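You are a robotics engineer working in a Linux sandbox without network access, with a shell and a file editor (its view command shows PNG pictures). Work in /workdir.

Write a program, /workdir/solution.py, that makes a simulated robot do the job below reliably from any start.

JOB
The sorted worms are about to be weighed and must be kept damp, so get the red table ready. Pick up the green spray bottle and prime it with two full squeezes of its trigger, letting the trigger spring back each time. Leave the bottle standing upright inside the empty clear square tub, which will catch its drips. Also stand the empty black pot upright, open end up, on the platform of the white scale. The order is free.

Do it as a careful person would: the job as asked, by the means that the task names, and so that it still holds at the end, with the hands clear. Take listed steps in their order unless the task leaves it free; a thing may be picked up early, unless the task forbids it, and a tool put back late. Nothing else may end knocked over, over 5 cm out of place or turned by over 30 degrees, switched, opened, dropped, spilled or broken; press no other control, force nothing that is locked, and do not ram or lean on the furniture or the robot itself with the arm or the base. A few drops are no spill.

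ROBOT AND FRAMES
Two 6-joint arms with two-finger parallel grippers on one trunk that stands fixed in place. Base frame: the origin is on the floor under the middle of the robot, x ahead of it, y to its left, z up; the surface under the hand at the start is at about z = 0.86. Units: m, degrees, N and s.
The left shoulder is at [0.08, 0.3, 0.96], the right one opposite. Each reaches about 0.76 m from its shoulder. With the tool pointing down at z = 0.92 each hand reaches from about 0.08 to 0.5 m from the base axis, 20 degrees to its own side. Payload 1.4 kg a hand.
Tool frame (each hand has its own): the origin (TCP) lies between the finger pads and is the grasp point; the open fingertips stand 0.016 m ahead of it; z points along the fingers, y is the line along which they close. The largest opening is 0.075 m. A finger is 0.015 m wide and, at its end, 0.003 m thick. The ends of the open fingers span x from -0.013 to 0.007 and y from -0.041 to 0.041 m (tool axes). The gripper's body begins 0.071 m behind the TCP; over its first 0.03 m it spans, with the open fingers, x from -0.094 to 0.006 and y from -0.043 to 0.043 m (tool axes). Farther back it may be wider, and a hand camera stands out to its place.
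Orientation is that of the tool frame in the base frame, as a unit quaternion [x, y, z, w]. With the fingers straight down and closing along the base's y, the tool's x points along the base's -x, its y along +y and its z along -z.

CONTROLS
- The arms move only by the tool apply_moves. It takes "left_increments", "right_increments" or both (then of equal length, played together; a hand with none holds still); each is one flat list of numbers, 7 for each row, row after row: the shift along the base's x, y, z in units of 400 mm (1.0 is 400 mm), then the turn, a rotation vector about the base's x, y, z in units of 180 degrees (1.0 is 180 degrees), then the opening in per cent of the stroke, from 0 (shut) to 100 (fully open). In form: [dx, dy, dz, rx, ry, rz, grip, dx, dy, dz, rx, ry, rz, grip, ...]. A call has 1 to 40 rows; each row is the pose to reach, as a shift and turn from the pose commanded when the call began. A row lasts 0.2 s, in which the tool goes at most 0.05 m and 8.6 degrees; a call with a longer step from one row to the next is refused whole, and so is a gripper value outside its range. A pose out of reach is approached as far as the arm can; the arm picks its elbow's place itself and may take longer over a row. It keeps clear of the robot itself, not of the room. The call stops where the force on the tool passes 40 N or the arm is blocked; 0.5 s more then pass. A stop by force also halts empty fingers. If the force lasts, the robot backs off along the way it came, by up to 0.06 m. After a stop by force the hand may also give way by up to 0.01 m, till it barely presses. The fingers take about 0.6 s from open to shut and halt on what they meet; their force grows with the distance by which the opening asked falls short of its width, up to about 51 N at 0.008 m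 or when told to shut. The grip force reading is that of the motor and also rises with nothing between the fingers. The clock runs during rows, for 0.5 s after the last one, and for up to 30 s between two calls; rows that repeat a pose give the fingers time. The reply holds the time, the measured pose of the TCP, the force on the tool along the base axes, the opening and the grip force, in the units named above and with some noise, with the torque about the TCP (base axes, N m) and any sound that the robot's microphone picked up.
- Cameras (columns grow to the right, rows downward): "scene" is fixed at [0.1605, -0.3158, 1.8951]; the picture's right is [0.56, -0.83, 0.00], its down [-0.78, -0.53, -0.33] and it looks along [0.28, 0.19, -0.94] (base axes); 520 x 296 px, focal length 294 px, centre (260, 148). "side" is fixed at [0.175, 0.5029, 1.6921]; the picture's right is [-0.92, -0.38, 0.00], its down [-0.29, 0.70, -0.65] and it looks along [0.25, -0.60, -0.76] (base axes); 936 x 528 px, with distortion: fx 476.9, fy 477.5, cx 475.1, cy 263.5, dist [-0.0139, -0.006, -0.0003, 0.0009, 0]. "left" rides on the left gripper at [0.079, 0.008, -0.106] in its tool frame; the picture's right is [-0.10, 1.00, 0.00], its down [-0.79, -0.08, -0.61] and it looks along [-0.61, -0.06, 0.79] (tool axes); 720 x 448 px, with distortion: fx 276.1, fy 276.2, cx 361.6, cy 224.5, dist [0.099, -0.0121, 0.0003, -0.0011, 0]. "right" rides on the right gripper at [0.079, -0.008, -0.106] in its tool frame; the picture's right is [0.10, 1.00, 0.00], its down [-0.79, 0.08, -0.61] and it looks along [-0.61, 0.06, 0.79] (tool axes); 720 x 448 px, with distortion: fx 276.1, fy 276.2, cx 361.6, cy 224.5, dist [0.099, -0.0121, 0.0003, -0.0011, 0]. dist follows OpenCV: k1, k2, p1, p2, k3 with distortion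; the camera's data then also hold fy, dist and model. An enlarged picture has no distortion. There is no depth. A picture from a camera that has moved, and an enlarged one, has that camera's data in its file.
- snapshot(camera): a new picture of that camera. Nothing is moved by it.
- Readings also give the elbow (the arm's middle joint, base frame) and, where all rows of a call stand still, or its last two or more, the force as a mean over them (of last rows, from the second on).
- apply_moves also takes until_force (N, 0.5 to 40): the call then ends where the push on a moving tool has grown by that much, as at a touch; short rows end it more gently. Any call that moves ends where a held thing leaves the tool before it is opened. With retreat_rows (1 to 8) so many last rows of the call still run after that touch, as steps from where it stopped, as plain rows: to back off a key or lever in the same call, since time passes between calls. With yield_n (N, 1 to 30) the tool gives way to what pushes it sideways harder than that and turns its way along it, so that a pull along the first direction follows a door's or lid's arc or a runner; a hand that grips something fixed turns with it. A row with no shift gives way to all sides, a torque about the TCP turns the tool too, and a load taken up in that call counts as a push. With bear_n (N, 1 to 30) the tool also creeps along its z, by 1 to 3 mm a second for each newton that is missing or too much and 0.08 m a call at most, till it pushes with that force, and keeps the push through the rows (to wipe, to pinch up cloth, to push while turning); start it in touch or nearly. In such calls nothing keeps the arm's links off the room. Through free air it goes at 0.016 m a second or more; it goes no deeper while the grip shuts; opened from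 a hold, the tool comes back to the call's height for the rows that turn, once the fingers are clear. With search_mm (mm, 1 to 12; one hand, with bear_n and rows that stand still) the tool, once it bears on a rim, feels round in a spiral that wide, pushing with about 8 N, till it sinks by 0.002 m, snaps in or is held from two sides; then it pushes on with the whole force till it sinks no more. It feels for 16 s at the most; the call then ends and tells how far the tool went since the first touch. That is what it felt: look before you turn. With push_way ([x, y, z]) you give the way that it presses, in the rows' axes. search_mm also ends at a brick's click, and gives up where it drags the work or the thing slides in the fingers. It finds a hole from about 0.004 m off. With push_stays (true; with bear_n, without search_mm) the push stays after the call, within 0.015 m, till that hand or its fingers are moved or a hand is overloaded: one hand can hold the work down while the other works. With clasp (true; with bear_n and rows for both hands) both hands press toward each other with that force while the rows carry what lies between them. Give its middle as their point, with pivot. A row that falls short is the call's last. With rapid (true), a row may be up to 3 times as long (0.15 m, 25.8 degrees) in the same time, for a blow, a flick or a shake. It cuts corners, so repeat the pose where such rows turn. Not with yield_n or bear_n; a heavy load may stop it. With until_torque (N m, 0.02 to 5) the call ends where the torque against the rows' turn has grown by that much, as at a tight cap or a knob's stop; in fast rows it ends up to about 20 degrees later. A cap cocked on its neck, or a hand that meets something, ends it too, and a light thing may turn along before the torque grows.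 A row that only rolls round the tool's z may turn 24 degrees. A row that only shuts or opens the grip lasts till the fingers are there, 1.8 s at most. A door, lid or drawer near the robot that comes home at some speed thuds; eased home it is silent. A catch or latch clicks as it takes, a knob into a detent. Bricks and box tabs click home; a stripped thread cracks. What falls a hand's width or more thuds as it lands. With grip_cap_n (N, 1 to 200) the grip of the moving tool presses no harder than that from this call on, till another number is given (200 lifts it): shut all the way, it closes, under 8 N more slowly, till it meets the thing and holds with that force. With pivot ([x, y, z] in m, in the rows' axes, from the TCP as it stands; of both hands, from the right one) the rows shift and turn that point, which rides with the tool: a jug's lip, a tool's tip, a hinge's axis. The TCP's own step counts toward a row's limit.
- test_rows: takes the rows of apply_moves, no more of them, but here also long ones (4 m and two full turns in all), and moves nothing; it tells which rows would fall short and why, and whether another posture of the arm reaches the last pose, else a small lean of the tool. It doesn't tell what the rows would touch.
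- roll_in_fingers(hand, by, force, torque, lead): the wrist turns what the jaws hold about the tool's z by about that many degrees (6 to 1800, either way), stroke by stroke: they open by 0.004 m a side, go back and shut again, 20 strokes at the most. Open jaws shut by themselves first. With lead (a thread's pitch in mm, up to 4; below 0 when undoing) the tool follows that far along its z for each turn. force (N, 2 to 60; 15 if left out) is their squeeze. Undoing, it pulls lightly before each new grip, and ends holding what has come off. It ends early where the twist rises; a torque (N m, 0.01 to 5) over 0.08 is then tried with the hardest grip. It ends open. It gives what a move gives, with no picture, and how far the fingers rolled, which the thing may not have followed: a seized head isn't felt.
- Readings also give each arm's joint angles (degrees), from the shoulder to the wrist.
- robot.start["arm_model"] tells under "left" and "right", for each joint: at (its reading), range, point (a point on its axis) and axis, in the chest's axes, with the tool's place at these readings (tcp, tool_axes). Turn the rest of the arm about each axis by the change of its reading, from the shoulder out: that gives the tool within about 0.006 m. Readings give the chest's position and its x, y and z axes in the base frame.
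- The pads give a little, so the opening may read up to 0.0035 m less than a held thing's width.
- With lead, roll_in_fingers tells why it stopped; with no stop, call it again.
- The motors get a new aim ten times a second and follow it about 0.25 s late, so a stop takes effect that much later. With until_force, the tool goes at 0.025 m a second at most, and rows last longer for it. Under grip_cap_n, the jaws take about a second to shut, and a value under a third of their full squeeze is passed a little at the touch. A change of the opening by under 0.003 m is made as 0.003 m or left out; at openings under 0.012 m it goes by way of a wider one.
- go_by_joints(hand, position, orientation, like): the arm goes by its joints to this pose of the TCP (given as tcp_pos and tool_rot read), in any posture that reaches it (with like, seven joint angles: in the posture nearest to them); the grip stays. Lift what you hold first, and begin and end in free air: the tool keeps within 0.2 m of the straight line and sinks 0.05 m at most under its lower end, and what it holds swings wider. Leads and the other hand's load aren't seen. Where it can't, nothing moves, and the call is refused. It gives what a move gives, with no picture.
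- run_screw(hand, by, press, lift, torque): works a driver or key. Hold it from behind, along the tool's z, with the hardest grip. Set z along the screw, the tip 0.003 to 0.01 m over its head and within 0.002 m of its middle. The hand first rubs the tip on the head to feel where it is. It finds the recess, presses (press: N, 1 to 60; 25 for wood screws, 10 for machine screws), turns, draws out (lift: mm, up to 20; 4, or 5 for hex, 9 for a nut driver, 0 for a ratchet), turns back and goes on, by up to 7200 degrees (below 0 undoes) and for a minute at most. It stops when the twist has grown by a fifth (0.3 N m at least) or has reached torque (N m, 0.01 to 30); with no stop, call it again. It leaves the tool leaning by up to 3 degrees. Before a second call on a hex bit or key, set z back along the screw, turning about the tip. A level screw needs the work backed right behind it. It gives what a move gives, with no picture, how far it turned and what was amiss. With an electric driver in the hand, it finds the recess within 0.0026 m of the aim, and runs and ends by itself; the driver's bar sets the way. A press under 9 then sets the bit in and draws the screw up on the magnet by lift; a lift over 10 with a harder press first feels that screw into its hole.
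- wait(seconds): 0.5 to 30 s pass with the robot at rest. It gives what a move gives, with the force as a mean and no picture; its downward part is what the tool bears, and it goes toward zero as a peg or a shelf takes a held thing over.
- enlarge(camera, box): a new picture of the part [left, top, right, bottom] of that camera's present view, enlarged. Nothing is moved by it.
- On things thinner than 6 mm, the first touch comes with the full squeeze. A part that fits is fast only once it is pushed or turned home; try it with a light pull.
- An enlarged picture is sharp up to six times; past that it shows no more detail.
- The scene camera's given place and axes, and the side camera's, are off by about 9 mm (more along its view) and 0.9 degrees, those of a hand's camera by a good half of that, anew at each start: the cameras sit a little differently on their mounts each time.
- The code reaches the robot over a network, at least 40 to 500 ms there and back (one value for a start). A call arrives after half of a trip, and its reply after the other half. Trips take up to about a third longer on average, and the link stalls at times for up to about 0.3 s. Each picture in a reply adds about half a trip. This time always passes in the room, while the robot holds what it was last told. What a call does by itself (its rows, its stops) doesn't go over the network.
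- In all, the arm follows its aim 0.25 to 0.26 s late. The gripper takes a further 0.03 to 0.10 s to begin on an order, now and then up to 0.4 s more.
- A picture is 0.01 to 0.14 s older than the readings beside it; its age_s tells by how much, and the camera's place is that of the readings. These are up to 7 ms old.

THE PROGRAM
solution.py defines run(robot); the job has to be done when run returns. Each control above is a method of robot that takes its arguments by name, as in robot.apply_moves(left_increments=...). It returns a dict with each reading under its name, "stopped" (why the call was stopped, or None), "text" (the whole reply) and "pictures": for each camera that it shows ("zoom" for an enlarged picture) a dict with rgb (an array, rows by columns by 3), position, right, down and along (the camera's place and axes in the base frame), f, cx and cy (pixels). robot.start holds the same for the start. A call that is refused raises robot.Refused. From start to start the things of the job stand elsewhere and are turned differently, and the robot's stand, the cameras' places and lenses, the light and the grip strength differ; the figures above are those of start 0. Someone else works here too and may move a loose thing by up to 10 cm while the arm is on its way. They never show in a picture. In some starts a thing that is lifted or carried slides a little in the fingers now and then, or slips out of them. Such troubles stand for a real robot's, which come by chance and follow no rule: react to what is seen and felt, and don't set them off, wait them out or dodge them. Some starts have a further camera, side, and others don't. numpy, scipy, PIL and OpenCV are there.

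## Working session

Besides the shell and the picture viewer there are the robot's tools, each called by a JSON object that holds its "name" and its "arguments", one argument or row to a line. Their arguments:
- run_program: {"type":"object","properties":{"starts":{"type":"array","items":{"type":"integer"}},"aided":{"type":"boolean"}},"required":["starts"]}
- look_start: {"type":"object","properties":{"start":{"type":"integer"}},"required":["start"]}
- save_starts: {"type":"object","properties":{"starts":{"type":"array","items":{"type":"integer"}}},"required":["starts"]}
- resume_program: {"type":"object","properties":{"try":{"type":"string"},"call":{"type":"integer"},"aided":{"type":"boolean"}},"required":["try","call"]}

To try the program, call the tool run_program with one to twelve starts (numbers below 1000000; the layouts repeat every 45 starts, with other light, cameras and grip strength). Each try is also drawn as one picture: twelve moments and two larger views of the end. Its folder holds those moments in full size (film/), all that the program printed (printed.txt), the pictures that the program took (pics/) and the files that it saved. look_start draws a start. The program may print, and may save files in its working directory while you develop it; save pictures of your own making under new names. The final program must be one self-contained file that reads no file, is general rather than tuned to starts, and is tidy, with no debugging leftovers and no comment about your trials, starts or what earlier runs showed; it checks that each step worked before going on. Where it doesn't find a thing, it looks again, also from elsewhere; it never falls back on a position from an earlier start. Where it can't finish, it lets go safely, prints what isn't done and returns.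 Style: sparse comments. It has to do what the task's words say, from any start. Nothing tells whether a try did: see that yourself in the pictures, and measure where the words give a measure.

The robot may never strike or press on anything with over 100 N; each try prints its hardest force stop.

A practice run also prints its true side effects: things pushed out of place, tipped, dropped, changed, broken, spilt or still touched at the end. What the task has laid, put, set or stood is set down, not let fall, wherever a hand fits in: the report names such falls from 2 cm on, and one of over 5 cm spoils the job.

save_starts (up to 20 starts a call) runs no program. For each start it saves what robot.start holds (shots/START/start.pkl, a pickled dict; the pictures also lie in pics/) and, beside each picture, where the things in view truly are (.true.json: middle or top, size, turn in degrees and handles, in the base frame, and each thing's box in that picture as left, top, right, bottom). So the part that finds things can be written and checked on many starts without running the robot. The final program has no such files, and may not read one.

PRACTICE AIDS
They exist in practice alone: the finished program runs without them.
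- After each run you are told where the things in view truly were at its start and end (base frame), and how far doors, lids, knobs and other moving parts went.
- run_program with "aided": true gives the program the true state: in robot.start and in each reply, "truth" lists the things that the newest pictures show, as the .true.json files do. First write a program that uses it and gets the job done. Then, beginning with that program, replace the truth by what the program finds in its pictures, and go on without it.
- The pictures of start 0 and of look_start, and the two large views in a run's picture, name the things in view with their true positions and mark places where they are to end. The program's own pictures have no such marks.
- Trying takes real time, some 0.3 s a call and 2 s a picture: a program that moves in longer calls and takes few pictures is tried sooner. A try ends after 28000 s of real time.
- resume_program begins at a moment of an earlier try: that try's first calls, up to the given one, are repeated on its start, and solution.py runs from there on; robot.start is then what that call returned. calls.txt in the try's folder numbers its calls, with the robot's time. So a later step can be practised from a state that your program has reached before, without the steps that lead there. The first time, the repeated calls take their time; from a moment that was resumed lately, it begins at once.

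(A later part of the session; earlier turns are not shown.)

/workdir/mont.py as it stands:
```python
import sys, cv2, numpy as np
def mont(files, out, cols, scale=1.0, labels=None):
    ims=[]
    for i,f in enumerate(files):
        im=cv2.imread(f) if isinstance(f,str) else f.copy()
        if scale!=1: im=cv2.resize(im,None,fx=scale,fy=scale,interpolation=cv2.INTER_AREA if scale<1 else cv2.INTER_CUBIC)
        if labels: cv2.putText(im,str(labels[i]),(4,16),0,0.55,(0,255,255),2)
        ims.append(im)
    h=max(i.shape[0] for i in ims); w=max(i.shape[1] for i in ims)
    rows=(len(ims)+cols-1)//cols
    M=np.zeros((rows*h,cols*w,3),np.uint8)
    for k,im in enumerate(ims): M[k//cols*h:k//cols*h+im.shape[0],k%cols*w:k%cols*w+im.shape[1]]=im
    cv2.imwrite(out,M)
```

```bash
cd /workdir && cat src/e_plan.py src/f_eyes.py
```

```text
# ---------------------------------------------------------------- planning

# yaws and turns: the headings tried in a search and in a fit; match: the least that counts as seen;
# blocks (x, half x, half y, rounding, height) stand for it as an obstacle, balls when it is carried.
Thing = namedtuple('Thing', 'shape yaws turns match weight blocks balls')
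THINGS = {
    'bottle': Thing(BOTTLE, range(0, 360, 90), range(0, 360, 45), 0.36, 6.0,
                    [(0, 0.016, 0, 0.026, 0.135), (0.009, 0.036, 0, 0.014, 0.224)],
                    np.array([[x, 0, z, 0.026] for x in (-0.016, 0.016) for z in (0.024, 0.07)] + [[0.03, 0, 0.19, 0.03]])),
    'pot': Thing(POT, [0], [0], 0.33, 1.0, [(0, 0, 0, POT_RADIUS, POT_HEIGHT)],
                 np.array([[*p, 0.02] for z, r in ((0.018, 0.033), (0.08, 0.038), (0.14, 0.046)) for p in ring(z, r, count=8)])),
    'scale': Thing(SCALE, range(0, 90, 10), range(0, 360, 90), 0.45, None, [(0, 0.105, 0.096, 0, 0.03)], NO_BALLS),
    'tub': Thing(TUB, range(0, 90, 10), [0], 0.4, None, [(0, 0.064, 0.064, 0.032, TUB_HEIGHT)], NO_BALLS)}

# pose: the tool in the thing's frame; near and far: (back, up) of the places to look from; width: the opening when it holds.
Grasp = namedtuple('Grasp', 'pose opening cost near far width')


def head_grasps(angle):
    """The bottle's head by its sides, from behind (0) or from the front (180)."""
    for pitch, cost in ((15, 0), (25, 0.2), (6, 0.5)) if angle == 0 else ((15, 0.3), (25, 0.2), (5, 0.5)):
        pose = frame((0.002 if angle == 0 else 0.01, 0, 0.205), pointing(angle, pitch))
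        yield Grasp(pose, STROKE, cost, (0.075, 0.005), (0.17, 0.02), (0.015, 0.03))


def tail_grasps():
    """The back end of the head, for a bottle at the limit of reach."""
    for pitch in (5, -5):
        yield Grasp(frame((-0.02, 0, 0.205), pointing(0, pitch)), STROKE, 2.0, (0.06, 0.005), (0.15, 0.02), (0.015, 0.03))


def neck_grasps():
    """The bottle's neck, from the sides where the fingers pass the trigger and the head's tail."""
    for angle in (*range(-110, 111, 10), 160, 170, 180, 190, 200):
        opening = STROKE if angle > 150 or abs(angle) < 50 else 0.052 if abs(angle) < 95 else 0.044
        for pitch in (0, -9):
            pose = frame((0, 0, 0.143), pointing(angle, pitch)) @ frame((0, 0, -0.005))
            cost = 0.7 + 0.8 * (abs(angle) == 110 or angle in (160, 200)) + 0.3 * (pitch == 0 and abs(angle) < 70)
            yield Grasp(pose, opening, cost, (0.075, 0), (0.17, 0.04), (0.018, 0.037))


def rim_grasps():
    """The pot's rim, one finger inside and one outside."""
    for pitch, cost in ((45, 0), (32, 0.1), (22, 0.4), (16, 1.0)):
        depth = 0.02 if pitch > 20 else 0.016
        for angle, side in itertools.product(range(0, 360, 15), (-1, 1)):
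            tip = frame((0.012, side * 0.06, POT_HEIGHT - depth), spin('x', -6 * side) @ pointing(0, pitch))
            yield Grasp(frame(R=spin('z', angle)) @ tip @ frame((-0.006, 0, -0.016)), 0.05, cost, (0.015, 0.04), (0.08, 0.07), (0.0015, 0.02))


HOLDS = list(head_grasps(0))
GRASPS = {'bottle': [*HOLDS, *head_grasps(180), *tail_grasps(), *neck_grasps()], 'pot': list(rim_grasps())}


def stand_off(T, by):
    return shifted(backed(T, by[0]), by[1] * UP)


def obstacles(where, *but):
    return [(T @ frame((x, 0, 0)), *size) for name, T in where.items() if name not in but for x, *size in THINGS[name].blocks]


def strain(arm, T, grasp, blocks):
    """The cost of taking or leaving a thing with the tool at T: infinite where that is out of reach or too tight."""
    if abs(wrap(heading_of(T) - bearing(T[:3, 3] - arm.base))) > 75 or arm.room(T) < 2:
        return np.inf
    poses = T, stand_off(T, grasp.near)
    room, gap = arm.room(*poses), min(arm.gap(P, blocks) for P in poses)
    if room < 2 or gap < 0.008:
        return np.inf
    return 3 * ramp(room, 14, 2) ** 2 + 3 * ramp(gap, 0.045, 0.008) ** 2


def ways_to_take(arms, where, name, grasps):
    """(cost, arm, grasp) for each possible grasp, cheapest first."""
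    blocks = obstacles(where, name)
    ways = [(grasp.cost + strain(arm, where[name] @ grasp.pose, grasp, blocks), arm, grasp) for arm in arms for grasp in grasps]
    return sorted((way for way in ways if way[0] < np.inf), key=lambda way: way[0])


def best_place(arm, name, grasp, held, where, targets, sliding, limit=np.inf):
    """The cheapest of the (cost, target) given, for a thing that lies at held in the tool frame and is slid or carried."""
    options, tool, blocks, thing = [], inv(held), obstacles(where, name), THINGS[name]
    for cost, target in targets:
        if cost >= limit or len(options) >= 12 and cost > sorted(cost for cost, _ in options)[11]:
            break
        cost += strain(arm, target @ tool, grasp, blocks)
        if cost < limit:
            options.append((cost + (0 if sliding else arm.burden(target @ tool, thing.weight)), target))
    for cost, target in by_cost(options)[:12]:
        if cost < limit and (not sliding or arm.route(where[name] @ tool, target @ tool, blocks, placed(held, thing.balls), level=True)):
            return cost, target
    return limit, None


def best_transfer(arms, where, name, targets, sliding):
    """The cheapest (cost, arm, grasp) that brings a thing to one of the targets."""
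    best = np.inf, None, None
    for cost, arm, grasp in ways_to_take(arms, where, name, GRASPS[name]):
        more, target = best_place(arm, name, grasp, inv(grasp.pose), where, targets, sliding, best[0] - cost)
        if target is not None:
            best = cost + more, arm, grasp
    return best


def by_cost(targets):
    return sorted(targets, key=lambda target: target[0])


def tub_targets(where):
    x, y = where['tub'][:2, 3]
    return [(0, standing(x, y, yaw, TABLE + TUB_FLOOR)) for yaw in range(-90, 91, 10)]


def platform_targets(where):
    """Poses for the pot; for a far scale it may be set on its near edge, leaning a little toward the robot."""
    targets = []
    for x, y, lean in itertools.product((0, -0.02, 0.02, -0.035, 0.035), (0, -0.008, 0.008), (0, 5, 10)):
        spot = apply(where['scale'], PLATFORM + [x, y, 0])
        leaning = about(spot - [0.049, 0, 0], spin('y', -lean))
        targets += [(100 * abs(y) + 40 * abs(x) + 0.2 * lean, leaning @ standing(*spot[:2], yaw, spot[2])) for yaw in range(0, 360, 15)]
    return by_cost(targets)


def free_spots(where, name):
    """(cost, x, y) of places on the table with room for a thing, cheaper where it can slide straight there."""
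    blocks, radius = obstacles(where, name), 0.042 if name == 'bottle' else POT_RADIUS
    here = where[name][:2, 3]
    for spot in [*itertools.product(np.arange(0.48, 0.76, 0.03), np.arange(-0.33, 0.4, 0.03)), here]:
        gap = clearance(np.array([[*spot, TABLE, radius]]), blocks)
        if gap > 0.012:
            way = clearance(np.array([[*point, TABLE, radius] for point in np.linspace(here, spot, 10)[1:]]), blocks)
            yield 2 * ramp(gap, 0.06, 0.012) ** 2 + 3 * ramp(way, 0.02, -0.03) + 2 * norm(here - spot), *spot


def turning_targets(right, where):
    """Places for the bottle, cheapest where the right hand can then take its head from behind."""
    targets, blocks = [], obstacles(where, 'bottle')
    for cost, x, y in by_cost(free_spots(where, 'bottle'))[:50]:
        out = np.array([x, y]) - right.base[:2]
        for off in range(-170, 181, 10):
            T = standing(x, y, bearing(out) + off)
            ready = min(hold.cost + strain(right, T @ hold.pose, hold, blocks) for hold in HOLDS) + (off / 60) ** 2
            targets.append((cost + min(ready, 5 + abs(off) / 20 + 20 * max(norm(out) - 0.62, 0)), T))
    return by_cost(targets)


def pinch_grasp(pitch):
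    """One finger before the trigger and one behind the collar; its width is that with the trigger pressed home."""
    return Grasp(frame((0.015, 0.006, 0.152), pointing(-90, pitch)), STROKE, 0, (0.07, 0), (0.1, 0), (0.043, 0.054))


def priming_place(left, right, held, where):
    """(cost, pose, pitch): a place for the bottle low over a flat spot that both hands reach, and the left hand's pitch."""
    blocks, best, tool = obstacles(where, 'bottle'), (np.inf, None, None), inv(held)
    spots = [(cost, (x, y, TABLE)) for cost, x, y in free_spots(where, 'bottle')]
    spots += [(4.5, apply(where['scale'], PLATFORM + [x, 0, 0])) for x in (0, -0.04, 0.04)]
    places = itertools.product(spots, (0.035, 0.06, 0.09, 0.12), range(-20, 101, 10), (-6, 0))
    for cost, spot, lift, yaw, pitch in by_cost((cost + 20 * lift + 0.1 * (pitch == 0), spot, lift, yaw, pitch)
                                                for (cost, spot), lift, yaw, pitch in places if norm(spot - left.base) < 0.78):
        if cost >= best[0]:
            break
        T = standing(*spot[:2], yaw, spot[2] + lift)
        hold, pinch = T @ tool, T @ pinch_grasp(pitch).pose
        cost += right.burden(hold, THINGS['bottle'].weight)
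        room = cost < best[0] and min(right.room(hold), left.room(pinch, backed(pinch, 0.1)))
        cost += 2 * ramp(room, 22, 5) ** 2
        if room > 5 and cost < best[0]:
            gap = min(right.gap(hold, blocks), left.gap(pinch, blocks), left.gap(backed(pinch, 0.1), blocks))
            cost += 4 * ramp(gap, 0.05, 0.015) ** 2
            if gap > 0.015 and cost < best[0]:
                best = cost, T, pitch
    return best

# ---------------------------------------------------------------- finding things

WORKSPACE = (0.25, -0.65), (0.95, 0.75)
ON_TABLE = 0.02, 0.02, 0.003, 0.3, 0.3, 20
ENLARGED = 0.02, 0.02, 0.012, 1, 1, 20
FAR = 0.03, 0.03, 0.02, 4, 4, 12
NEAR = 0.01, 0.01, 0.008, 2, 2, 6
CLOSE = 0.004, 0.004, 0.004, 1.5, 1.5, 4
HELD = 0.004, 0.004, 0.007, 7, 7, 7


def track(view, name, expected, spread, pivot):
    """A thing's pose in a hand camera's picture, or None if it is not about where it is expected."""
    shape, centre = POT_CLOSE if name == 'pot' else THINGS[name].shape, apply(expected, pivot)
    shifts = grid(0.006 * round(spread[0] / 0.003), 0.006, 0.006 * np.arange(-4, 5)[abs(np.arange(-4, 5)) <= spread[2] / 0.003])
    guesses = []
    for lean in grid(14 * (spread is HELD), 7):
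        T = about(centre, from_rotvec(np.radians(lean))) @ expected
        scores = scan(shape, view, T, shifts, 0.008)
        guesses += [(scores[index], shifted(T, shifts[index])) for index in np.argsort(-scores)[:300]]
    starts = [expected]
    for _, T in sorted(guesses, key=lambda guess: -guess[0])[:300]:
        if len(starts) < 5 and all(norm(offset(T, other)[:3]) > 0.012 for other in starts):
            starts.append(T)
    T, match = best_fit(shape, [view], starts, spread, 0.008, expected, pivot)
    if name == 'bottle':
        T, match = best_fit(shape, [view], [turned(T, a) for a in (0, -15, 15)], spread, 0.004, expected, pivot)
    SHOW('track', view, name, T, match, expected, spread, pivot)
    return T if match > 0.8 * THINGS[name].match else None


class Lookout:
    """A fixed camera. Its error shows as a shift on the table, which a thing in a hand reveals."""

    def __init__(self, robot, camera):
        self.robot, self.camera = robot, camera
        self.view = View(robot.start['pictures'][camera])
        ray = self.view.pose[:3, 3] - [0.55, 0, TABLE]
        self.shift, self.doubt = np.zeros(3), 0.012 * norm(ray) ** 2 / ray[2] * (1.5 if camera == 'scene' else 0.8)

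    def refresh(self):
        self.view = View(self.robot.snapshot(camera=self.camera)['pictures'][self.camera])

    def candidates(self, name, low, high, z):
        thing = THINGS[name]
        fits = [best_fit(thing.shape, [self.view], [turned(T, a) for a in thing.turns], ON_TABLE, 0.012)
                for T in likely_places(thing.shape, self.view, low, high, z, thing.yaws, 5)]
        return sorted((item for item in fits if item[1] > 0.7 * thing.match), key=lambda item: -item[1])

    def enlarged(self, point, radius):
        middle, half = self.view.project(point), radius / self.view.pixel(point)
        box = np.clip([middle - half, middle + half], 0, self.view.size).astype(int)
        if (box[1] - box[0]).min() < 16:
            return self.view
        return View(self.robot.enlarge(camera=self.camera, box=box.ravel().tolist())['pictures']['zoom'])

    def inspect(self, name, T):
        """A closer look at a thing that seems to stand at T."""
        thing = THINGS[name]
        view = self.enlarged(apply(T, thing.shape.middle), thing.shape.radius + 0.04)
        seen, match = best_fit(thing.shape, [view], [turned(T, a) for a in thing.turns], ENLARGED, 0.012)
        SHOW(self.camera, view, name, seen, match, T)
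        return on_level(view, thing.shape, seen, T[2, 3]), match

    def find(self, name, near=None, z=TABLE):
        """A standing thing's pose and match, sought near a pose or else on the whole table; None if it is not seen."""
        area = WORKSPACE if near is None else [near[:2, 3] - self.shift[:2] + side * 0.175 for side in (-1, 1)]
        best = None, THINGS[name].match
        for T, rough in self.candidates(name, *area, z)[:3]:
            if rough > best[1] - 0.05 or best[0] is None:
                best = max(best, self.inspect(name, T), key=lambda item: item[1])
                if best[1] > THINGS[name].match + 0.15:
                    break
        return best[0] is not None and (shifted(best[0], self.shift), best[1]) or None

    def align(self, name, T):
        """Learns the shift from a thing whose pose a hand knows."""
        thing = THINGS[name]
        guess, shifts = shifted(T, -self.shift), grid(0.07, 0.007)
        guess = shifted(guess, shifts[scan(thing.shape, self.view, guess, shifts, 0.007).argmax()])
        view = self.enlarged(apply(guess, thing.shape.middle), thing.shape.radius + 0.04)
        starts = [shifted(guess, shift) for shift in grid(0.01, 0.01)]
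        seen, match = best_fit(thing.shape, [view], starts, (0.02, 0.02, 0.012, 3, 3, 6), 0.012, guess)
        SHOW(self.camera + ' align', view, name, seen, match, guess)
        if match < 0.85 * thing.match:
            return False
        ray = seen[:3, 3] - view.pose[:3, 3]
        self.shift = T[:3, 3] - seen[:3, 3] - ray * (T[2, 3] - seen[2, 3]) / ray[2]
        self.doubt = 0.004 * norm(ray) / abs(ray[2]) / match
        DBG('align', self.camera, name, match, self.shift * 1000)
        return True

    def confirms(self, name, T):
        """Whether a new picture still shows a thing at T."""
        self.refresh()
        seen, match = fit(THINGS[name].shape, [self.view], shifted(T, -self.shift), ON_TABLE, 0.012)
        SHOW(self.camera + ' confirm', self.view, name, seen, match, shifted(T, -self.shift))
        return match > THINGS[name].match and apart(shifted(seen, self.shift), T) < 0.015


def agreed(sightings):
    """One pose from the (pose, match, doubt) of each camera: their mean where they agree, else the best match."""
    lead = max(sightings, key=lambda item: item[1])[0]
    close = [(T, doubt ** -2) for T, _, doubt in sightings if apart(T, lead) < 0.08]
    return frame(np.average([T[:3, 3] for T, _ in close], axis=0, weights=[w for _, w in close]), lead[:3, :3])
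```

```bash
cd /workdir && cat src/g_job.py src/z_debug.py build.py
```

```text
# ---------------------------------------------------------------- the job

class Job:
    def __init__(self, robot):
        self.left, self.right = self.arms = Arm(robot, 'left'), Arm(robot, 'right')
        self.lookouts = [Lookout(robot, camera) for camera in ('scene', 'side') if camera in robot.start['pictures']]
        self.where, self.squeezes, self.load = {}, 0, None

    def clear_hands(self):
        for name, thing in THINGS.items():
            sightings = [(*found[0], lookout.doubt) for lookout in self.lookouts
                         for found in [lookout.candidates(name, *WORKSPACE, TABLE)] if found and found[0][1] > thing.match]
            if sightings:
                self.where[name] = agreed(sightings)
        for arm in self.arms:
            arm.rise(obstacles(self.where))
            self.park(arm)
            arm.calibrate()

    def park(self, arm, others=NO_BALLS):
        if arm.goal is not arm.home:
            arm.travel(arm.home, obstacles(self.where), others)

    def observe(self, *names, held=None):
        """Finds things anew with the fixed cameras, and tells which were seen."""
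        sightings = {name: [] for name in names}
        for lookout in self.lookouts:
            lookout.refresh()
            if held:
                lookout.align(*held)
            for name in names:
                last = self.where.get(name)
                found = last is not None and lookout.find(name, last, self.level(name, last)) or lookout.find(name)
                if found:
                    sightings[name].append((*found, lookout.doubt))
        self.where.update({name: agreed(found) for name, found in sightings.items() if found})
        DBG('observe', self.where, {k: len(v) for k, v in sightings.items()})
        return {name for name in names if sightings[name]}

    def level(self, name, T):
        """The height at which a thing would stand at T."""
        if name == 'pot' and 'scale' in self.where and apart(T, self.where['scale']) < 0.1:
            return TABLE + PLATFORM[2]
        if name == 'bottle' and 'tub' in self.where and apart(T, self.where['tub']) < 0.08:
            return TABLE + TUB_FLOOR
        return TABLE

    def sight(self, arm, name, grasp, spread):
        T = track(arm.look(), name, self.where[name], spread, grasp.pose[:3, 3])
        if T is None:
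            raise Setback(f'the {arm.hand} camera does not see the {name} where it was')
        self.where[name] = T
        return T

    def first_look(self, arm, name, grasp):
        """Looks at a thing from a safe distance, from about where the hand will come."""
        T, blocks = self.where[name] @ grasp.pose, obstacles(self.where)
        middle, points = self.where[name][:3, 3], apply(self.where[name], THINGS[name].shape.points)
        off, options = wrap(heading_of(T) - bearing(middle - arm.base)), []
        for ease, closer, higher, dip in itertools.product((0, 0.25, 0.5, 1), (0, 0.03, 0.06), (0, 0.04, 0.08), (0, 12, 24, 36)):
            P = about(middle, spin('z', -ease * off)) @ stand_off(T, (grasp.far[0] - closer, grasp.far[1] + higher))
            P = P @ frame(R=spin('y', dip))
            if arm.room(P) > 4:
                tight = 5 * ramp(arm.gap(P, blocks), 0.055, 0.01) + 6 * ramp(arm.sees(P, points), 0.7, 0.1)
                options.append((ease + 15 * closer + 8 * higher + dip / 40 + tight, P))
        if not options:
            raise Setback(f'no place from which to look at the {name}')
        arm.travel(by_cost(options)[0][1], blocks)
        self.sight(arm, name, grasp, FAR)

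    def take(self, name, choose):
        """Grasps a thing in the way that choose gives as (arm, grasp)."""
        arm, grasp = choose()
        for _ in range(3):
            self.first_look(arm, name, grasp)
            looker, (arm, grasp) = arm, choose()
            if arm is looker:
                break
            self.park(looker)
        DBG('take', name, arm.hand, grasp)
        arm.grip = 100 * grasp.opening / STROKE
        arm.travel(stand_off(self.where[name] @ grasp.pose, grasp.near), obstacles(self.where))
        for _ in range(3):
            near = stand_off(self.sight(arm, name, grasp, NEAR) @ grasp.pose, grasp.near)
            strayed = norm(offset(arm.pose, near)[:3])
            arm.settle(near, 0.003)
            if strayed < 0.02:
                break
        self.close_in(arm, name, grasp)
        seen = self.where[name]
        lean = np.cross(seen[:3, 2], UP)
        upright = about(arm.pose[:3, 3], from_rotvec(lean)) @ seen
        held = inv(arm.pose) @ standing(*upright[:2, 3], bearing(upright[:, 0]), self.level(name, seen))
        seen = inv(arm.pose) @ seen
        arm.set_grip(0)
        DBG('shut', arm.opening)
        self.load = Load(arm, name, grasp, held, seen)
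        self.check_load()
        arm.load = placed(self.load.held, THINGS[name].balls)

    def close_in(self, arm, name, grasp):
        """Brings the open fingers round a thing, guided by the hand's camera."""
        arm.at_work = grasp
        for _ in range(4):
            arm.settle(self.where[name] @ grasp.pose)
            error = offset(arm.pose, self.sight(arm, name, grasp, CLOSE) @ grasp.pose)
            DBG('grasp error', error[:3] * 1000, np.degrees(error[3:]))
            if norm(error[:3]) < 0.0035:
                return
        if norm(error[:3]) > 0.007:
            raise Setback(f'the {arm.hand} hand does not get to its place on the {name}')

    def check_load(self):
        """Looks at what the hand holds and takes note if it has slid."""
        arm, name, grasp, held, seen = self.load
        T = track(arm.look(), name, arm.pose @ seen, HELD, inv(seen)[:3, 3])
        if not grasp.width[0] < arm.opening < grasp.width[1] or T is None:
            raise Setback(f'the {name} is not held well')
        now = inv(arm.pose) @ T
        DBG('load', arm.opening, (inv(seen)[:3, 3] - inv(now)[:3, 3]) * 1000, np.degrees(offset(arm.pose @ seen, T)[3:]))
        self.load = self.load._replace(held=now @ inv(seen) @ held, seen=now)
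        self.where[name] = arm.pose @ self.load.held

    def slide(self, T):
        """Draws the load over the table with most of its weight taken."""
        arm, name = self.load[:2]
        arm.travel(T @ inv(self.load.held), obstacles(self.where, name), weight=0.65 * THINGS[name].weight, level=True)
        self.check_load()

    def carry(self, T):
        arm, name = self.load[:2]
        arm.travel(T @ inv(self.load.held), obstacles(self.where, name), weight=THINGS[name].weight)
        self.check_load()

    def hold_at(self, T, within):
        """Trims the load's place to a pose close by, and gives the distance left."""
        arm, name = self.load[:2]
        left = arm.settle(T @ inv(self.load.held), within)
        self.where[name] = arm.pose @ self.load.held
        return left

    def best_target(self, targets, sliding=False):
        arm, name, grasp, held, _ = self.load
        yaw = bearing(self.where[name][:, 0])
        options = by_cost((cost + 0.003 * abs(wrap(bearing(T[:, 0]) - yaw)), T) for cost, T in targets)
        target = best_place(arm, name, grasp, held, self.where, options, sliding)[1]
        if target is None:
            raise Setback(f'no place in reach for the {name}')
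        return target

    def put_on(self, support, targets, above):
        """Carries the load over the best of targets(), sees that the support is still there, and sets it down."""
        name = self.load.name
        self.observe(support, held=(name, self.where[name]))
        for _ in range(4):
            target = self.best_target(targets())
            self.carry(shifted(target, above * UP))
            if name == 'bottle' and any(lookout.confirms(support, self.where[support]) for lookout in self.lookouts):
                break
            self.observe(support, held=(name, self.where[name]))
            hovering, target = target, self.best_target(targets())
            if apart(hovering, target) < 0.035:
                break
        self.hold_at(shifted(target, above * UP), 0.006)
        self.put_down(target)

    def put_down(self, T):
        arm, name = self.load[:2]
        if self.where[name][2, 3] > T[2, 3] + 0.02 and self.hold_at(shifted(T, 0.02 * UP), 0.004) > 0.025:
            raise Setback(f'the {name} does not come down')
        arm.lower(T @ inv(self.load.held))
        self.where[name], self.load = T, None
        self.withdraw(arm)

    def withdraw(self, arm, others=NO_BALLS):
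        """Opens the hand, backs it away from its work and parks it."""
        if arm.at_work:
            grasp, arm.at_work = arm.at_work, None
            arm.set_grip(grasp.opening)
            arm.unload()
            DBG('let go', offset(arm.goal, arm.pose)[:3] * 1000)
            arm.play([stand_off(arm.goal, np.multiply(grasp.near, 1.2))])
        arm.grip = 100
        self.park(arm, others)

    def recover(self):
        """Frees both hands after a setback; what is held is set down first."""
        if self.load and not len(self.load.arm.load):
            self.load = None
        holder = self.load and self.load.arm
        for arm in self.arms:
            if arm is not holder:
                self.withdraw(arm, holder.balls(holder.pose) if holder else NO_BALLS)
        if holder:
            name = self.load.name
            T = self.where[name] = holder.pose @ self.load.held
            target = standing(*T[:2, 3], bearing(T[:, 0]), self.level(name, T))
            if T[2, 3] > target[2, 3] + 0.015:
                spots = by_cost(free_spots(self.where, name))[:40]
                target = self.best_target([(cost, standing(x, y, yaw)) for cost, x, y in spots for yaw in range(0, 360, 15)])
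                self.carry(shifted(target, 0.03 * UP))
            self.put_down(target)

    def take_for(self, name, targets, sliding=False):
        self.take(name, lambda: possible(best_transfer(self.arms, self.where, name, targets, sliding)[1:]))

    def turn_bottle(self):
        """Slides and turns the bottle toward where the right hand can take its head from behind."""
        self.take_for('bottle', turning_targets(self.right, self.where), sliding=True)
        self.observe('scale', 'tub', held=('bottle', self.where['bottle']))
        target = self.best_target(turning_targets(self.right, self.where), sliding=True)
        self.slide(target)
        self.put_down(target)

    def stow_bottle(self):
        if not self.load:
            self.take_for('bottle', tub_targets(self.where))
        self.put_on('tub', lambda: tub_targets(self.where), TUB_HEIGHT + 0.025)

    def stand_pot(self):
        self.take_for('pot', platform_targets(self.where))
        self.carry(shifted(self.where['pot'], 0.025 * UP))
        self.put_on('scale', lambda: platform_targets(self.where), 0.03)

    def prime(self):
        """Lifts the bottle with the right hand and works its trigger with the left."""
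        left, right = self.arms
        self.take('bottle', lambda: possible((ways_to_take([right], self.where, 'bottle', HOLDS) + [(0, None, None)])[0][1:]))
        self.observe('scale', 'tub', held=('bottle', self.where['bottle']))
        _, T, pitch = priming_place(left, right, self.load.held, self.where)
        if T is None:
            raise Setback('no place where both hands reach the bottle')
        below = standing(*T[:2, 3], bearing(T[:, 0]))
        if right.route(right.goal, below @ inv(self.load.held), obstacles(self.where, 'bottle'), right.load, level=True):
            self.slide(below)
        self.carry(T)
        self.hold_at(T, 0.006)
        pinch, others = pinch_grasp(pitch), right.balls(right.pose)
        left.travel(stand_off(self.where['bottle'] @ pinch.pose, pinch.far), obstacles(self.where), others)
        left.settle(backed(self.sight(left, 'bottle', pinch, FAR) @ pinch.pose, 0.045), 0.003)
        self.sight(left, 'bottle', pinch, NEAR)
        while self.squeezes < 2:
            self.close_in(left, 'bottle', pinch)
            clicked = 'click' in left.set_grip(0)['text']
            DBG('squeezed', left.opening, clicked)
            full = clicked or pinch.width[0] < left.opening < pinch.width[1]
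            left.set_grip(STROKE)
            if not full:
                raise Setback('the trigger did not go all the way')
            self.squeezes += 1
        self.withdraw(left, others)
        self.check_load()

    def bottle_in_tub(self):
        return apart(self.where['bottle'], self.where['tub']) < 0.055

    def pot_on_scale(self):
        return (np.abs(apply(inv(self.where['scale']), self.where['pot'][:3, 3]) - PLATFORM)[:2] < [0.052, 0.02]).all()

    def left_to_do(self):
        known = set(self.where)
        steps = {'prime the bottle': self.squeezes >= 2,
                 'stand the bottle in the tub': known >= {'bottle', 'tub'} and self.bottle_in_tub(),
                 'stand the pot on the scale': known >= {'pot', 'scale'} and self.pot_on_scale()}
        return [step for step, done in steps.items() if not done]

    def advance(self):
        """Takes the next step toward what is left to do."""
        if self.squeezes < 2:
            ways = ways_to_take([self.right], self.where, 'bottle', HOLDS)
            if ways and ways[0][0] < 2.5:
                self.prime()
                self.stow_bottle()
            else:
                self.turn_bottle()
        elif not self.bottle_in_tub():
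            self.stow_bottle()
        else:
            self.stand_pot()


Load = namedtuple('Load', 'arm name grasp held seen')


def possible(way):
    if way[0] is None:
        raise Setback('no grasp in reach')
    return way


def run(robot):
    job = Job(robot)
    job.clear_hands()
    for _ in range(12):
        try:
            job.recover()
            missing = set(THINGS) - job.observe(*THINGS)
            if missing:
                print('Not seen:', *missing)
                return
            if not job.left_to_do():
                print('The job is done.')
                return
            job.advance()
        except Setback as setback:
            print('Setback:', setback)
    print('Not done:', ', '.join(job.left_to_do()))

np.set_printoptions(precision=1,suppress=True,linewidth=200)
_S=dict(n=0,t=0,calls=0,truth={})
def LOG(arm,part,reply):
    _S['t']=reply.get('time',_S['t'])
    if part is not None:
        import pickle
        _S.setdefault('moves',[]).append(dict(t=_S['t'],hand=arm.hand,aim=arm.joints(part[-1])[0],read=arm.joints(arm.pose)[0],pose=arm.pose,goal=arm.goal,w=arm.weight,load=len(arm.load),force=arm.force,torque=reply[arm.hand+'_wrist_torque'],trim=arm.trim,opening=arm.opening,n=len(part),lever=(arm.pose[:3,3]-arm.skeleton(arm.joints(arm.pose)[0])[:3])@spin('z',arm.joints(arm.pose)[0][0])[:,0]))
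        pickle.dump(_S['moves'],open('moves.pkl','wb'))
    if 'out of reach' in reply['text']: print('  OUT OF REACH',[l for l in reply['text'].split('\n') if 'reach' in l][:1])
    if reply.get('stopped'): print('  STOPPED',reply['stopped'])
    for l in reply['text'].split('\n'):
        if not any(l.startswith(k) for k in('time','left','right','chest')) and l.strip() and part is not None: print('  TEXT',l[:200])
    for t in reply.get('truth',None) or []:
        if t['name'] in('water mister','black pot') and part is None:
            new=(t.get('centre'),t.get('yaw'),t.get('tilt'),t.get('foot_top_z'))
            if _S['truth'].get(t['name'])!=new: print('    truth',t['name'][:5],*new)
            _S['truth'][t['name']]=new
def _fmt(a):
    if isinstance(a,dict): return '{'+' '.join(f'{k}:{_fmt(v)}' for k,v in a.items())+'}'
    if isinstance(a,np.ndarray) and a.shape==(4,4): return f'({a[0,3]:.3f},{a[1,3]:.3f},{a[2,3]:.3f} y{bearing(a[:,0]):.0f} t{tilt(a):.0f})'
    if isinstance(a,Grasp): return f'z{a.pose[2,3]:.3f} a{wrap(heading_of(a.pose)):.0f} p{-np.degrees(np.arcsin(a.pose[2,2])):.0f}'
    if isinstance(a,float): return f'{a:.4g}'
    return str(a)
def DBG(*a): print(f"{_S['t']:.0f}s",*map(_fmt,a),flush=True)
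_init=View.__init__
def _keep(self,picture,pose=None): _init(self,picture,pose); self.picture=picture
View.__init__=_keep
def SHOW(tag,view,name,T,match,expected,spread=None,pivot=None):
    shape=POT_CLOSE if name=='pot' and spread else THINGS[name].shape; _S['n']+=1
    import pickle
    pickle.dump(dict(tag=tag,picture={**view.picture,'rgb':cv2.imencode('.jpg',view.picture['rgb'],[1,97])[1]},pose=view.pose,name=name,T=T,match=match,expected=expected,spread=spread,pivot=pivot),open(f"v{_S['n']:03d}.pkl",'wb'))
    im=(255*np.clip(view.rgb[:,:,::-1]/255,0,1)**.7).astype(np.uint8).copy()
    if T is not None:
        X,n,c=shape.outline(view,T,4)
        for u in view.project(apply(T,X)):
            if abs(u).max()<5000: cv2.circle(im,tuple(np.round(u).astype(int).tolist()),1,(255,255,0),-1)
    if tag.startswith('track'): im=im[::-1,::-1].copy()
    im=cv2.resize(im,(520,320),interpolation=cv2.INTER_AREA)
    cv2.putText(im,f"{_S['n']} {_S['t']:.0f}s {tag} {name} {match:.2f}",(4,18),0,.6,(0,255,255),2)
    cv2.imwrite(f"v{_S['n']:03d}_{tag.split()[0]}.jpg",im)
    print(f"   #{_S['n']} {tag} {name} {match:.2f} {_fmt(T)} d{offset(expected,T)[:3]*1000}")
_run=run
def run(robot):
    import io,contextlib,traceback,sys
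    with open('log.txt','w') as f, contextlib.redirect_stdout(f):
        try: _run(robot)
        except Exception: traceback.print_exc(file=f)
    print(open('log.txt').read().strip().split('\n')[-1][-200:])
import sys,glob,re
files=sorted(glob.glob('src/[a-y]_*.py'))
src=''.join(open(f).read() for f in files)
if sys.argv[1:]==['final']:
    src='\n'.join(l for l in src.split('\n') if not re.match(r'\s*(LOG|DBG|SHOW)\(',l))
else:
    src+=open('src/z_debug.py').read()+''.join(open(f).read() for f in sys.argv[1:])
open('solution.py','w').write(src.rstrip()+'\n')
```

```bash
cd /workdir && ls runs | tail -12; cat l.sh m.py dev.py p1.py sub.py; ./l.sh 029_start15 | head -120
```

```text
025_start3
026_start1
027_start1
028_start1
029_start1
029_start12
029_start15
029_start2
029_start25
029_start34
029_start4
029_start7
#!/bin/bash
# l.sh RUN [pattern]: compact log
d=runs/$1; [ -d $d ] || d=$(ls -d runs/$1* | tail -1)
grep -v 'TEXT stops so far\|TEXT stopped\|# *[0-9]* \(scene\|side\) \(bottle\|pot\|scale\|tub\) 0.[5-9]\|^    [a-z~^]*[.(~]' $d/log.txt | grep -e "${2:-.}" | cut -c1-190
import sys,glob,cv2,numpy as np
# m.py RUNGLOB first last [cols]
d=sorted(glob.glob('runs/'+sys.argv[1]+'*'))[-1]
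fs=sorted(glob.glob(d+'/v[0-9]*.jpg'))
if ',' in sys.argv[2]: want=[int(x) for x in sys.argv[2].split(',') if x]; cols=int(sys.argv[3]) if len(sys.argv)>3 else 3
else: want=range(int(sys.argv[2]),int(sys.argv[3])+1); cols=int(sys.argv[4]) if len(sys.argv)>4 else 3
ims=[cv2.imread(f) for f in fs if int(f.split('/')[-1][1:4]) in want]
while len(ims)%cols: ims.append(ims[0]*0)
cv2.imwrite('view/m.jpg',np.vstack([np.hstack(ims[i:i+cols]) for i in range(0,len(ims),cols)]))
print(d,len(ims))
import glob,json,pickle,sys,os,time
for _f in sorted(glob.glob('/workdir/src/[a-y]_*.py')): exec(compile(open(_f).read(),_f,'exec'))
from mont import mont
from data import dataset,pic
np.set_printoptions(precision=4,suppress=True,linewidth=200)
def load(f):
    p=json.load(open(f[:-4]+'.json')); p['rgb']=cv2.imread(f)[:,:,::-1].copy(); return p
def shot(n): return pickle.load(open(f'/workdir/shots/{n}/start.pkl','rb'))
SHOTS=sorted(int(d) for d in os.listdir('/workdir/shots') if os.path.exists(f'/workdir/shots/{d}/start.pkl'))
def hand_pose(o,h): return frame(o[h+'_tcp_pos'],Rotation.from_quat(o[h+'_tool_rot']).as_matrix())
def draw(view,items,k=1,crop=None):
    im=np.clip(view.rgb[:,:,::-1],0,255).astype(np.uint8).copy()
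    if k!=1: im=cv2.resize(im,None,fx=k,fy=k,interpolation=cv2.INTER_CUBIC)
    for j,(shape,T) in enumerate(items):
        X,n,c=shape.outline(view,T,4/k)
        for u in view.project(apply(T,X)):
            if abs(u).max()<5000: cv2.circle(im,tuple(np.round((u+.5)*k-.5).astype(int).tolist()),1 if k>1.5 else 0,[(255,255,0),(255,0,255),(255,0,0),(0,255,255)][j%4],-1)
    if crop:
        shape,T=items[0]; u=view.project(apply(T,shape.middle))*k; h=crop*shape.radius/view.pixel(apply(T,shape.middle))*k
        im=cv2.warpAffine(im,np.array([[150/h,0,150-u[0]*150/h],[0,150/h,150-u[1]*150/h]]),(300,300),flags=cv2.INTER_AREA)
    return im
def truth_poses(T):
    if isinstance(T,list): T={t['name']:t for t in T}
    o={}
    if 'water mister' in T:
        b=T['water mister']; c=np.array(b['centre'])+0.01*spin('z',b['yaw'])[:,0]; o['bottle']=standing(c[0],c[1],b['yaw']+180)
    if 'black pot' in T: o['pot']=standing(*T['black pot']['centre'][:2])
    if 'scale platform' in T: o['scale']=standing(*T['scale platform']['top'][:2],T['scale']['yaw'] if 'scale' in T else T['scale platform']['yaw'])@frame((0,-.023,0))
    if 'clear weighing tub' in T: o['tub']=standing(*T['clear weighing tub']['centre'][:2],T['clear weighing tub']['yaw'])
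    return o
SH=dict(bottle=BOTTLE,pot=POT,scale=SCALE,tub=TUB); LONG=dict(bottle='water mister',pot='black pot',scale='scale platform',tub='clear weighing tub')
def all_sets(): return list(dataset('009*'))+list(dataset('010*'))
def LOG(*a): pass
def DBG(*a): pass
class Fake:
    def __init__(s,n): s.start=shot(n)
def layout(n):
    tr=[]
    for c in('scene','side','left','right'): tr+=json.load(open(f'/workdir/shots/{n}/pics/000_{c}.true.json'))['things']
    return truth_poses(tr)
def SHOW(*a): pass
from dev import *
def desc(arm,g,T):
    P=T@g.pose; return f"{arm.hand[0]} z{g.pose[2,3]:.2f} a{wrap(heading_of(g.pose)):.0f} p{-np.degrees(np.arcsin(g.pose[2,2])):.0f} h{wrap(heading_of(P)-bearing(P[:3,3]-arm.base)):.0f}"
LIST=[int(a) for a in sys.argv[2:]] or [n for n in SHOTS if n<45 or n==50][int(sys.argv[1])::2]
for n in LIST:
    t0=time.time(); r=Fake(n); L,R=Arm(r,'left'),Arm(r,'right'); W=layout(n); d=W['bottle'][:3,3]-R.base
    s=f"{n:2} d{norm(d[:2]):.2f} al{wrap(bearing(W['bottle'][:,0])-bearing(d)):4.0f}"
    for k in range(5):
        w=ways_to_take([R],W,'bottle',HOLDS)
        if w and w[0][0]<2.5: break
        tg=turning_targets(R,W); c,arm,g=best_transfer([L,R],W,'bottle',tg,True)
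        if arm is None: s+=' NONE'; break
        s+=f' [{c:.1f} '+desc(arm,g,W['bottle']); W['bottle']=best_place(arm,'bottle',g,inv(g.pose),W,tg,True)[1]; s+=f" >{W['bottle'][0,3]:.2f},{W['bottle'][1,3]:.2f}]"
    s+=f' {time.time()-t0:.0f}s'; t0=time.time()
    if w:
        g=w[0][2]; load=placed(inv(g.pose),THINGS['bottle'].balls); c,T,p=priming_place(L,R,inv(g.pose),W)
        if T is None: s+=' NOPRIME'
        else:
            sl=R.route(W['bottle']@g.pose,standing(*T[:2,3],bearing(T[:,0]))@g.pose,obstacles(W,'bottle'),load,level=True)
            s+=f' hold {w[0][0]:.1f} prime {c:.1f} {T[0,3]:.2f},{T[1,3]:.2f},{T[2,3]-TABLE:.2f} y{bearing(T[:,0]):.0f} {"slid" if sl else "CARRY"} {time.time()-t0:.0f}s'
            c,W['bottle']=best_place(R,'bottle',g,inv(g.pose),W,tub_targets(W),False); s+=f' tub {c:.1f}'
    tg=platform_targets(W); c,arm,g=best_transfer([L,R],W,'pot',tg,False)
    s+=f' | pot {c:.1f}'
    print(s,flush=True)
def sub(f,a,b):
    f='/workdir/src/'+f if '/' not in f else f
    s=open(f).read(); assert s.count(a)==1,(f,a,s.count(a)); open(f,'w').write(s.replace(a,b))
    truth water [0.696, -0.17, 0.972] -67.0 0 [0.86, 1.085]
    truth black [0.484, 0.312, 0.936] 21.0 0 [0.86, 1.013]
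21s calibrate left 0.9204 [-0.1  1.8 -4.3]
29s calibrate right 0.9298 [-1.5 -0.9  4.3]
29s observe {bottle:(0.682,-0.177,0.860 y113 t0) pot:(0.470,0.307,0.859 y-3 t0) scale:(0.556,-0.002,0.860 y1 t0) tub:(0.520,-0.273,0.858 y-2 t0)} {bottle:2 pot:2 scale:2 tub:2}
   #9 track bottle 0.74 (0.712,-0.173,0.848 y113 t3) d[ 30.    3.8 -11.8]
41s take bottle right z0.143 a-40 p-0
   #10 track bottle 0.53 (0.688,-0.182,0.854 y114 t8) d[-23.9  -8.8   6.3]
   #11 track bottle 0.51 (0.689,-0.179,0.856 y113 t8) d[0.8 3.  1.3]
58s grasp error [10.   2.4  6.4] [-0.  -0.1 -0.5]
   #12 track bottle 0.50 (0.690,-0.178,0.857 y113 t8) d[0.7 0.5 1.1]
59s grasp error [9.5 0.7 8.4] [-0.  -0.8  0. ]
   #13 track bottle 0.51 (0.690,-0.178,0.857 y114 t8) d[-0.1  0.4 -0. ]
60s grasp error [8.3 0.3 4.7] [ 0.1 -0.4  0. ]
   #14 track bottle 0.49 (0.690,-0.178,0.857 y114 t8) d[ 0.9  0.  -0.2]
62s grasp error [10.  -0.6 10.3] [-0.  -1.1  0.1]
Setback: the right hand does not get to its place on the bottle
63s let go [ -9.2   0.8 -10.4]
72s observe {bottle:(0.682,-0.177,0.860 y113 t0) pot:(0.470,0.307,0.859 y-1 t0) scale:(0.556,-0.002,0.860 y1 t0) tub:(0.520,-0.273,0.858 y-2 t0)} {bottle:2 pot:2 scale:2 tub:2}
   #23 track bottle 0.75 (0.708,-0.172,0.847 y112 t3) d[ 25.8   5.4 -12.4]
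83s take bottle right z0.143 a-40 p-0
   #24 track bottle 0.54 (0.688,-0.183,0.853 y114 t8) d[-20.3 -11.1   5.9]
   #25 track bottle 0.51 (0.690,-0.179,0.856 y113 t8) d[2.5 3.5 2.9]
100s grasp error [8.5 2.6 7.7] [ 0.1 -0.1 -0.3]
   #26 track bottle 0.51 (0.691,-0.179,0.857 y114 t8) d[1.3 0.5 0.7]
102s grasp error [10.4  2.1 13.1] [-0.1 -0.6 -0.1]
   #27 track bottle 0.50 (0.691,-0.179,0.857 y114 t8) d[-0.1 -0.1  0.1]
103s grasp error [10.4  1.6 13. ] [-0.  -0.6 -0. ]
   #28 track bottle 0.51 (0.691,-0.179,0.857 y114 t8) d[-0.2  0.1  0.2]
104s grasp error [10.3  1.7 13.2] [-0.  -0.6 -0. ]
Setback: the right hand does not get to its place on the bottle
106s let go [-10.3  -1.4 -13. ]
115s observe {bottle:(0.682,-0.177,0.860 y113 t0) pot:(0.470,0.307,0.859 y-0 t0) scale:(0.556,-0.002,0.860 y1 t0) tub:(0.520,-0.273,0.858 y-2 t0)} {bottle:2 pot:2 scale:2 tub:2}
   #37 track bottle 0.76 (0.708,-0.172,0.848 y113 t3) d[ 26.6   4.6 -12.1]
127s take bottle right z0.143 a-40 p-0
   #38 track bottle 0.53 (0.689,-0.181,0.854 y114 t8) d[-19.4  -9.1   6.8]
   #39 track bottle 0.51 (0.692,-0.179,0.857 y114 t8) d[2.7 2.6 2.7]
144s grasp error [10.8  2.3  9.4] [-0.2 -0.7 -0.3]
   #40 track bottle 0.49 (0.691,-0.178,0.857 y113 t8) d[-0.4  0.5 -0. ]
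146s grasp error [10.8 -0.6  5.2] [-0.3 -0.6 -0.2]
   #41 track bottle 0.49 (0.689,-0.177,0.857 y113 t8) d[-2.   0.9 -0.5]
147s grasp error [ 8.7 -1.5 -1.4] [ 0.1  0.3 -0. ]
    truth water [0.696, -0.171, 0.972] -67.0 0 [0.86, 1.085]
   #42 track bottle 0.48 (0.692,-0.180,0.857 y113 t8) d[ 2.4 -2.4  0.6]
149s grasp error [10.2 -2.3  6.6] [-0.4 -0.7  0.2]
Setback: the right hand does not get to its place on the bottle
151s let go [-7.2  1.  -2.9]
160s observe {bottle:(0.682,-0.178,0.860 y113 t0) pot:(0.470,0.307,0.859 y-2 t0) scale:(0.556,-0.002,0.860 y1 t0) tub:(0.520,-0.273,0.858 y-2 t0)} {bottle:2 pot:2 scale:2 tub:2}
   #51 track bottle 0.76 (0.709,-0.173,0.848 y113 t3) d[ 26.8   4.7 -12.1]
170s take bottle right z0.143 a-40 p-0
   #52 track bottle 0.55 (0.690,-0.183,0.855 y114 t8) d[-19.3  -9.8   6.9]
   #53 track bottle 0.53 (0.688,-0.179,0.856 y114 t8) d[-1.6  4.1  1.6]
190s grasp error [13.7  8.7 -1.9] [-0.2  0.9 -1.3]
   #54 track bottle 0.48 (0.689,-0.179,0.856 y114 t8) d[ 1.1 -0.1 -0.2]
192s grasp error [11.4 -0.7 -0. ] [ 0.   0.4 -0.5]
   #55 track bottle 0.49 (0.689,-0.178,0.856 y114 t8) d[0.1 0.2 0. ]
193s grasp error [11.4 -0.7 -0. ] [ 0.1  0.4 -0.5]
   #56 track bottle 0.49 (0.685,-0.178,0.849 y114 t9) d[-4.4  0.8 -7.4]
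194s grasp error [ 8.9  0.5 -1.7] [-0.2 -0.2 -0.2]
Setback: the right hand does not get to its place on the bottle
196s let go [-9.5  0.6 -4.6]
205s observe {bottle:(0.682,-0.178,0.860 y113 t0) pot:(0.470,0.307,0.859 y-0 t0) scale:(0.556,-0.002,0.860 y1 t0) tub:(0.520,-0.273,0.858 y-2 t0)} {bottle:2 pot:2 scale:2 tub:2}
   #65 track bottle 0.76 (0.710,-0.173,0.848 y113 t3) d[ 27.1   5.  -12. ]
216s take bottle right z0.143 a-40 p-0
   #66 track bottle 0.53 (0.689,-0.184,0.854 y114 t8) d[-20.3 -10.8   5.7]
   #67 track bottle 0.51 (0.689,-0.180,0.856 y114 t8) d[-0.3  4.1  2.7]
235s grasp error [13.   8.3 -4.2] [-0.1  1.2 -1.5]
   #68 track bottle 0.51 (0.690,-0.179,0.857 y114 t8) d[1.  0.7 0.5]
237s grasp error [14.   4.9  1.6] [ 0.   0.8 -1. ]
   #69 track bottle 0.50 (0.688,-0.178,0.856 y114 t8) d[-2.3  0.9 -1.3]
238s grasp error [12.   5.4 -3.1] [-0.   0.6 -0.7]
   #70 track bottle 0.50 (0.690,-0.179,0.856 y114 t8) d[ 2.6 -0.8  0.7]
239s grasp error [14.7  4.   1.8] [ 0.   0.1 -1.2]
Setback: the right hand does not get to its place on the bottle
241s let go [-12.9  -5.2  -1. ]
250s observe {bottle:(0.683,-0.178,0.860 y113 t0) pot:(0.470,0.307,0.859 y-1 t0) scale:(0.556,-0.002,0.860 y1 t0) tub:(0.520,-0.273,0.858 y-2 t0)} {bottle:2 pot:2 scale:2 tub:2}
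   #79 track bottle 0.75 (0.709,-0.173,0.848 y113 t3) d[ 26.9   4.9 -12. ]
262s take bottle right z0.143 a-40 p-0
   #80 track bottle 0.53 (0.689,-0.182,0.854 y114 t8) d[-19.9  -9.5   6.7]
   #81 track bottle 0.50 (0.692,-0.180,0.856 y114 t8) d[2.2 2.9 2. ]
279s grasp error [12.2  1.7 13.3] [ 0.1 -1.  -0.3]
   #82 track bottle 0.48 (0.692,-0.179,0.857 y114 t8) d[0.6 0.7 0.6]
280s grasp error [11.9  0.5 12.1] [-0.1 -1.5  0.2]
   #83 track bottle 0.47 (0.692,-0.180,0.857 y114 t8) d[-0.6 -0.8 -0.4]
282s grasp error [11.7 -0.6 11.6] [-0.4 -1.5 -0. ]
   #84 track bottle 0.49 (0.691,-0.179,0.856 y114 t8) d[-0.6  0.7 -0.3]
283s grasp error [11.5 -0.5 10. ] [ 0.1 -1.2  0.2]
Setback: the right hand does not get to its place on the bottle
285s let go [-11.5   1.2  -8.2]
294s observe {bottle:(0.683,-0.178,0.860 y113 t0) pot:(0.470,0.307,0.859 y4 t0) scale:(0.556,-0.002,0.860 y1 t0) tub:(0.520,-0.273,0.858 y-2 t0)} {bottle:2 pot:2 scale:2 tub:2}
   #93 track bottle 0.75 (0.710,-0.173,0.848 y113 t3) d[ 27.5   4.5 -12.1]
304s take bottle right z0.143 a-40 p-0
   #94 track bottle 0.52 (0.690,-0.182,0.855 y114 t8) d[-20.4  -8.9   7. ]
   #95 track bottle 0.50 (0.688,-0.179,0.855 y114 t8) d[-1.4  3.6  0. ]
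322s grasp error [11.9  3.2  4.5] [-0.2  0.7 -0.7]
   #96 track bottle 0.51 (0.689,-0.179,0.856 y114 t8) d[ 0.3 -0.6  1.1]
324s grasp error [10.8  0.3  3. ] [-0.3  0.3 -0.2]
   #97 track bottle 0.52 (0.689,-0.179,0.856 y114 t8) d[ 0.5 -0.2  0.3]
325s grasp error [11.4  0.3  7.6] [-0.5 -0.5 -0.3]
   #98 track bottle 0.49 (0.690,-0.179,0.857 y114 t8) d[1.1 0.2 0.7]
326s grasp error [12.2  0.3 10.1] [-0.2 -0.9 -0.4]
Setback: the right hand does not get to its place on the bottle
328s let go [-11.1   0.   -9.4]
338s observe {bottle:(0.683,-0.178,0.860 y113 t0) pot:(0.470,0.307,0.859 y2 t0) scale:(0.556,-0.002,0.860 y0 t0) tub:(0.520,-0.273,0.858 y-2 t0)} {bottle:2 pot:2 scale:2 tub:2}
   #107 track bottle 0.75 (0.710,-0.173,0.848 y113 t3) d[ 27.7   5.  -12.1]
348s take bottle right z0.143 a-40 p-0
   #108 track bottle 0.52 (0.689,-0.182,0.854 y114 t8) d[-21.1  -9.3   6.5]
    truth water [0.696, -0.171, 0.972] -66.0 0 [0.86, 1.085]
   #109 track bottle 0.52 (0.690,-0.180,0.856 y114 t8) d[0.9 2.6 1.8]
364s grasp error [10.2  2.4  6.7] [-0.1  0.3 -0. ]
   #110 track bottle 0.49 (0.691,-0.179,0.857 y114 t8) d[1.2 0.4 1. ]
366s grasp error [12.2  0.3 12.4] [ 0.1 -0.5 -0.2]
   #111 track bottle 0.49 (0.691,-0.179,0.857 y114 t8) d[-0.   0.1 -0.5]
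367s grasp error [12.1 -0.6 12.1] [ 0.2 -0.6  0.1]
   #112 track bottle 0.49 (0.691,-0.179,0.856 y114 t8) d[-0.5 -0.4 -0.4]
368s grasp error [11.8 -0.8  9. ] [-0.3 -0.2  0. ]
Setback: the right hand does not get to its place on the bottle
370s let go [-12.    0.9  -9.4]
379s observe {bottle:(0.683,-0.178,0.860 y114 t0) pot:(0.470,0.307,0.859 y-1 t0) scale:(0.556,-0.002,0.860 y1 t0) tub:(0.520,-0.273,0.858 y-2 t0)} {bottle:2 pot:2 scale:2 tub:2}
   #121 track bottle 0.75 (0.709,-0.173,0.847 y113 t3) d[ 25.9   4.8 -12.5]
```

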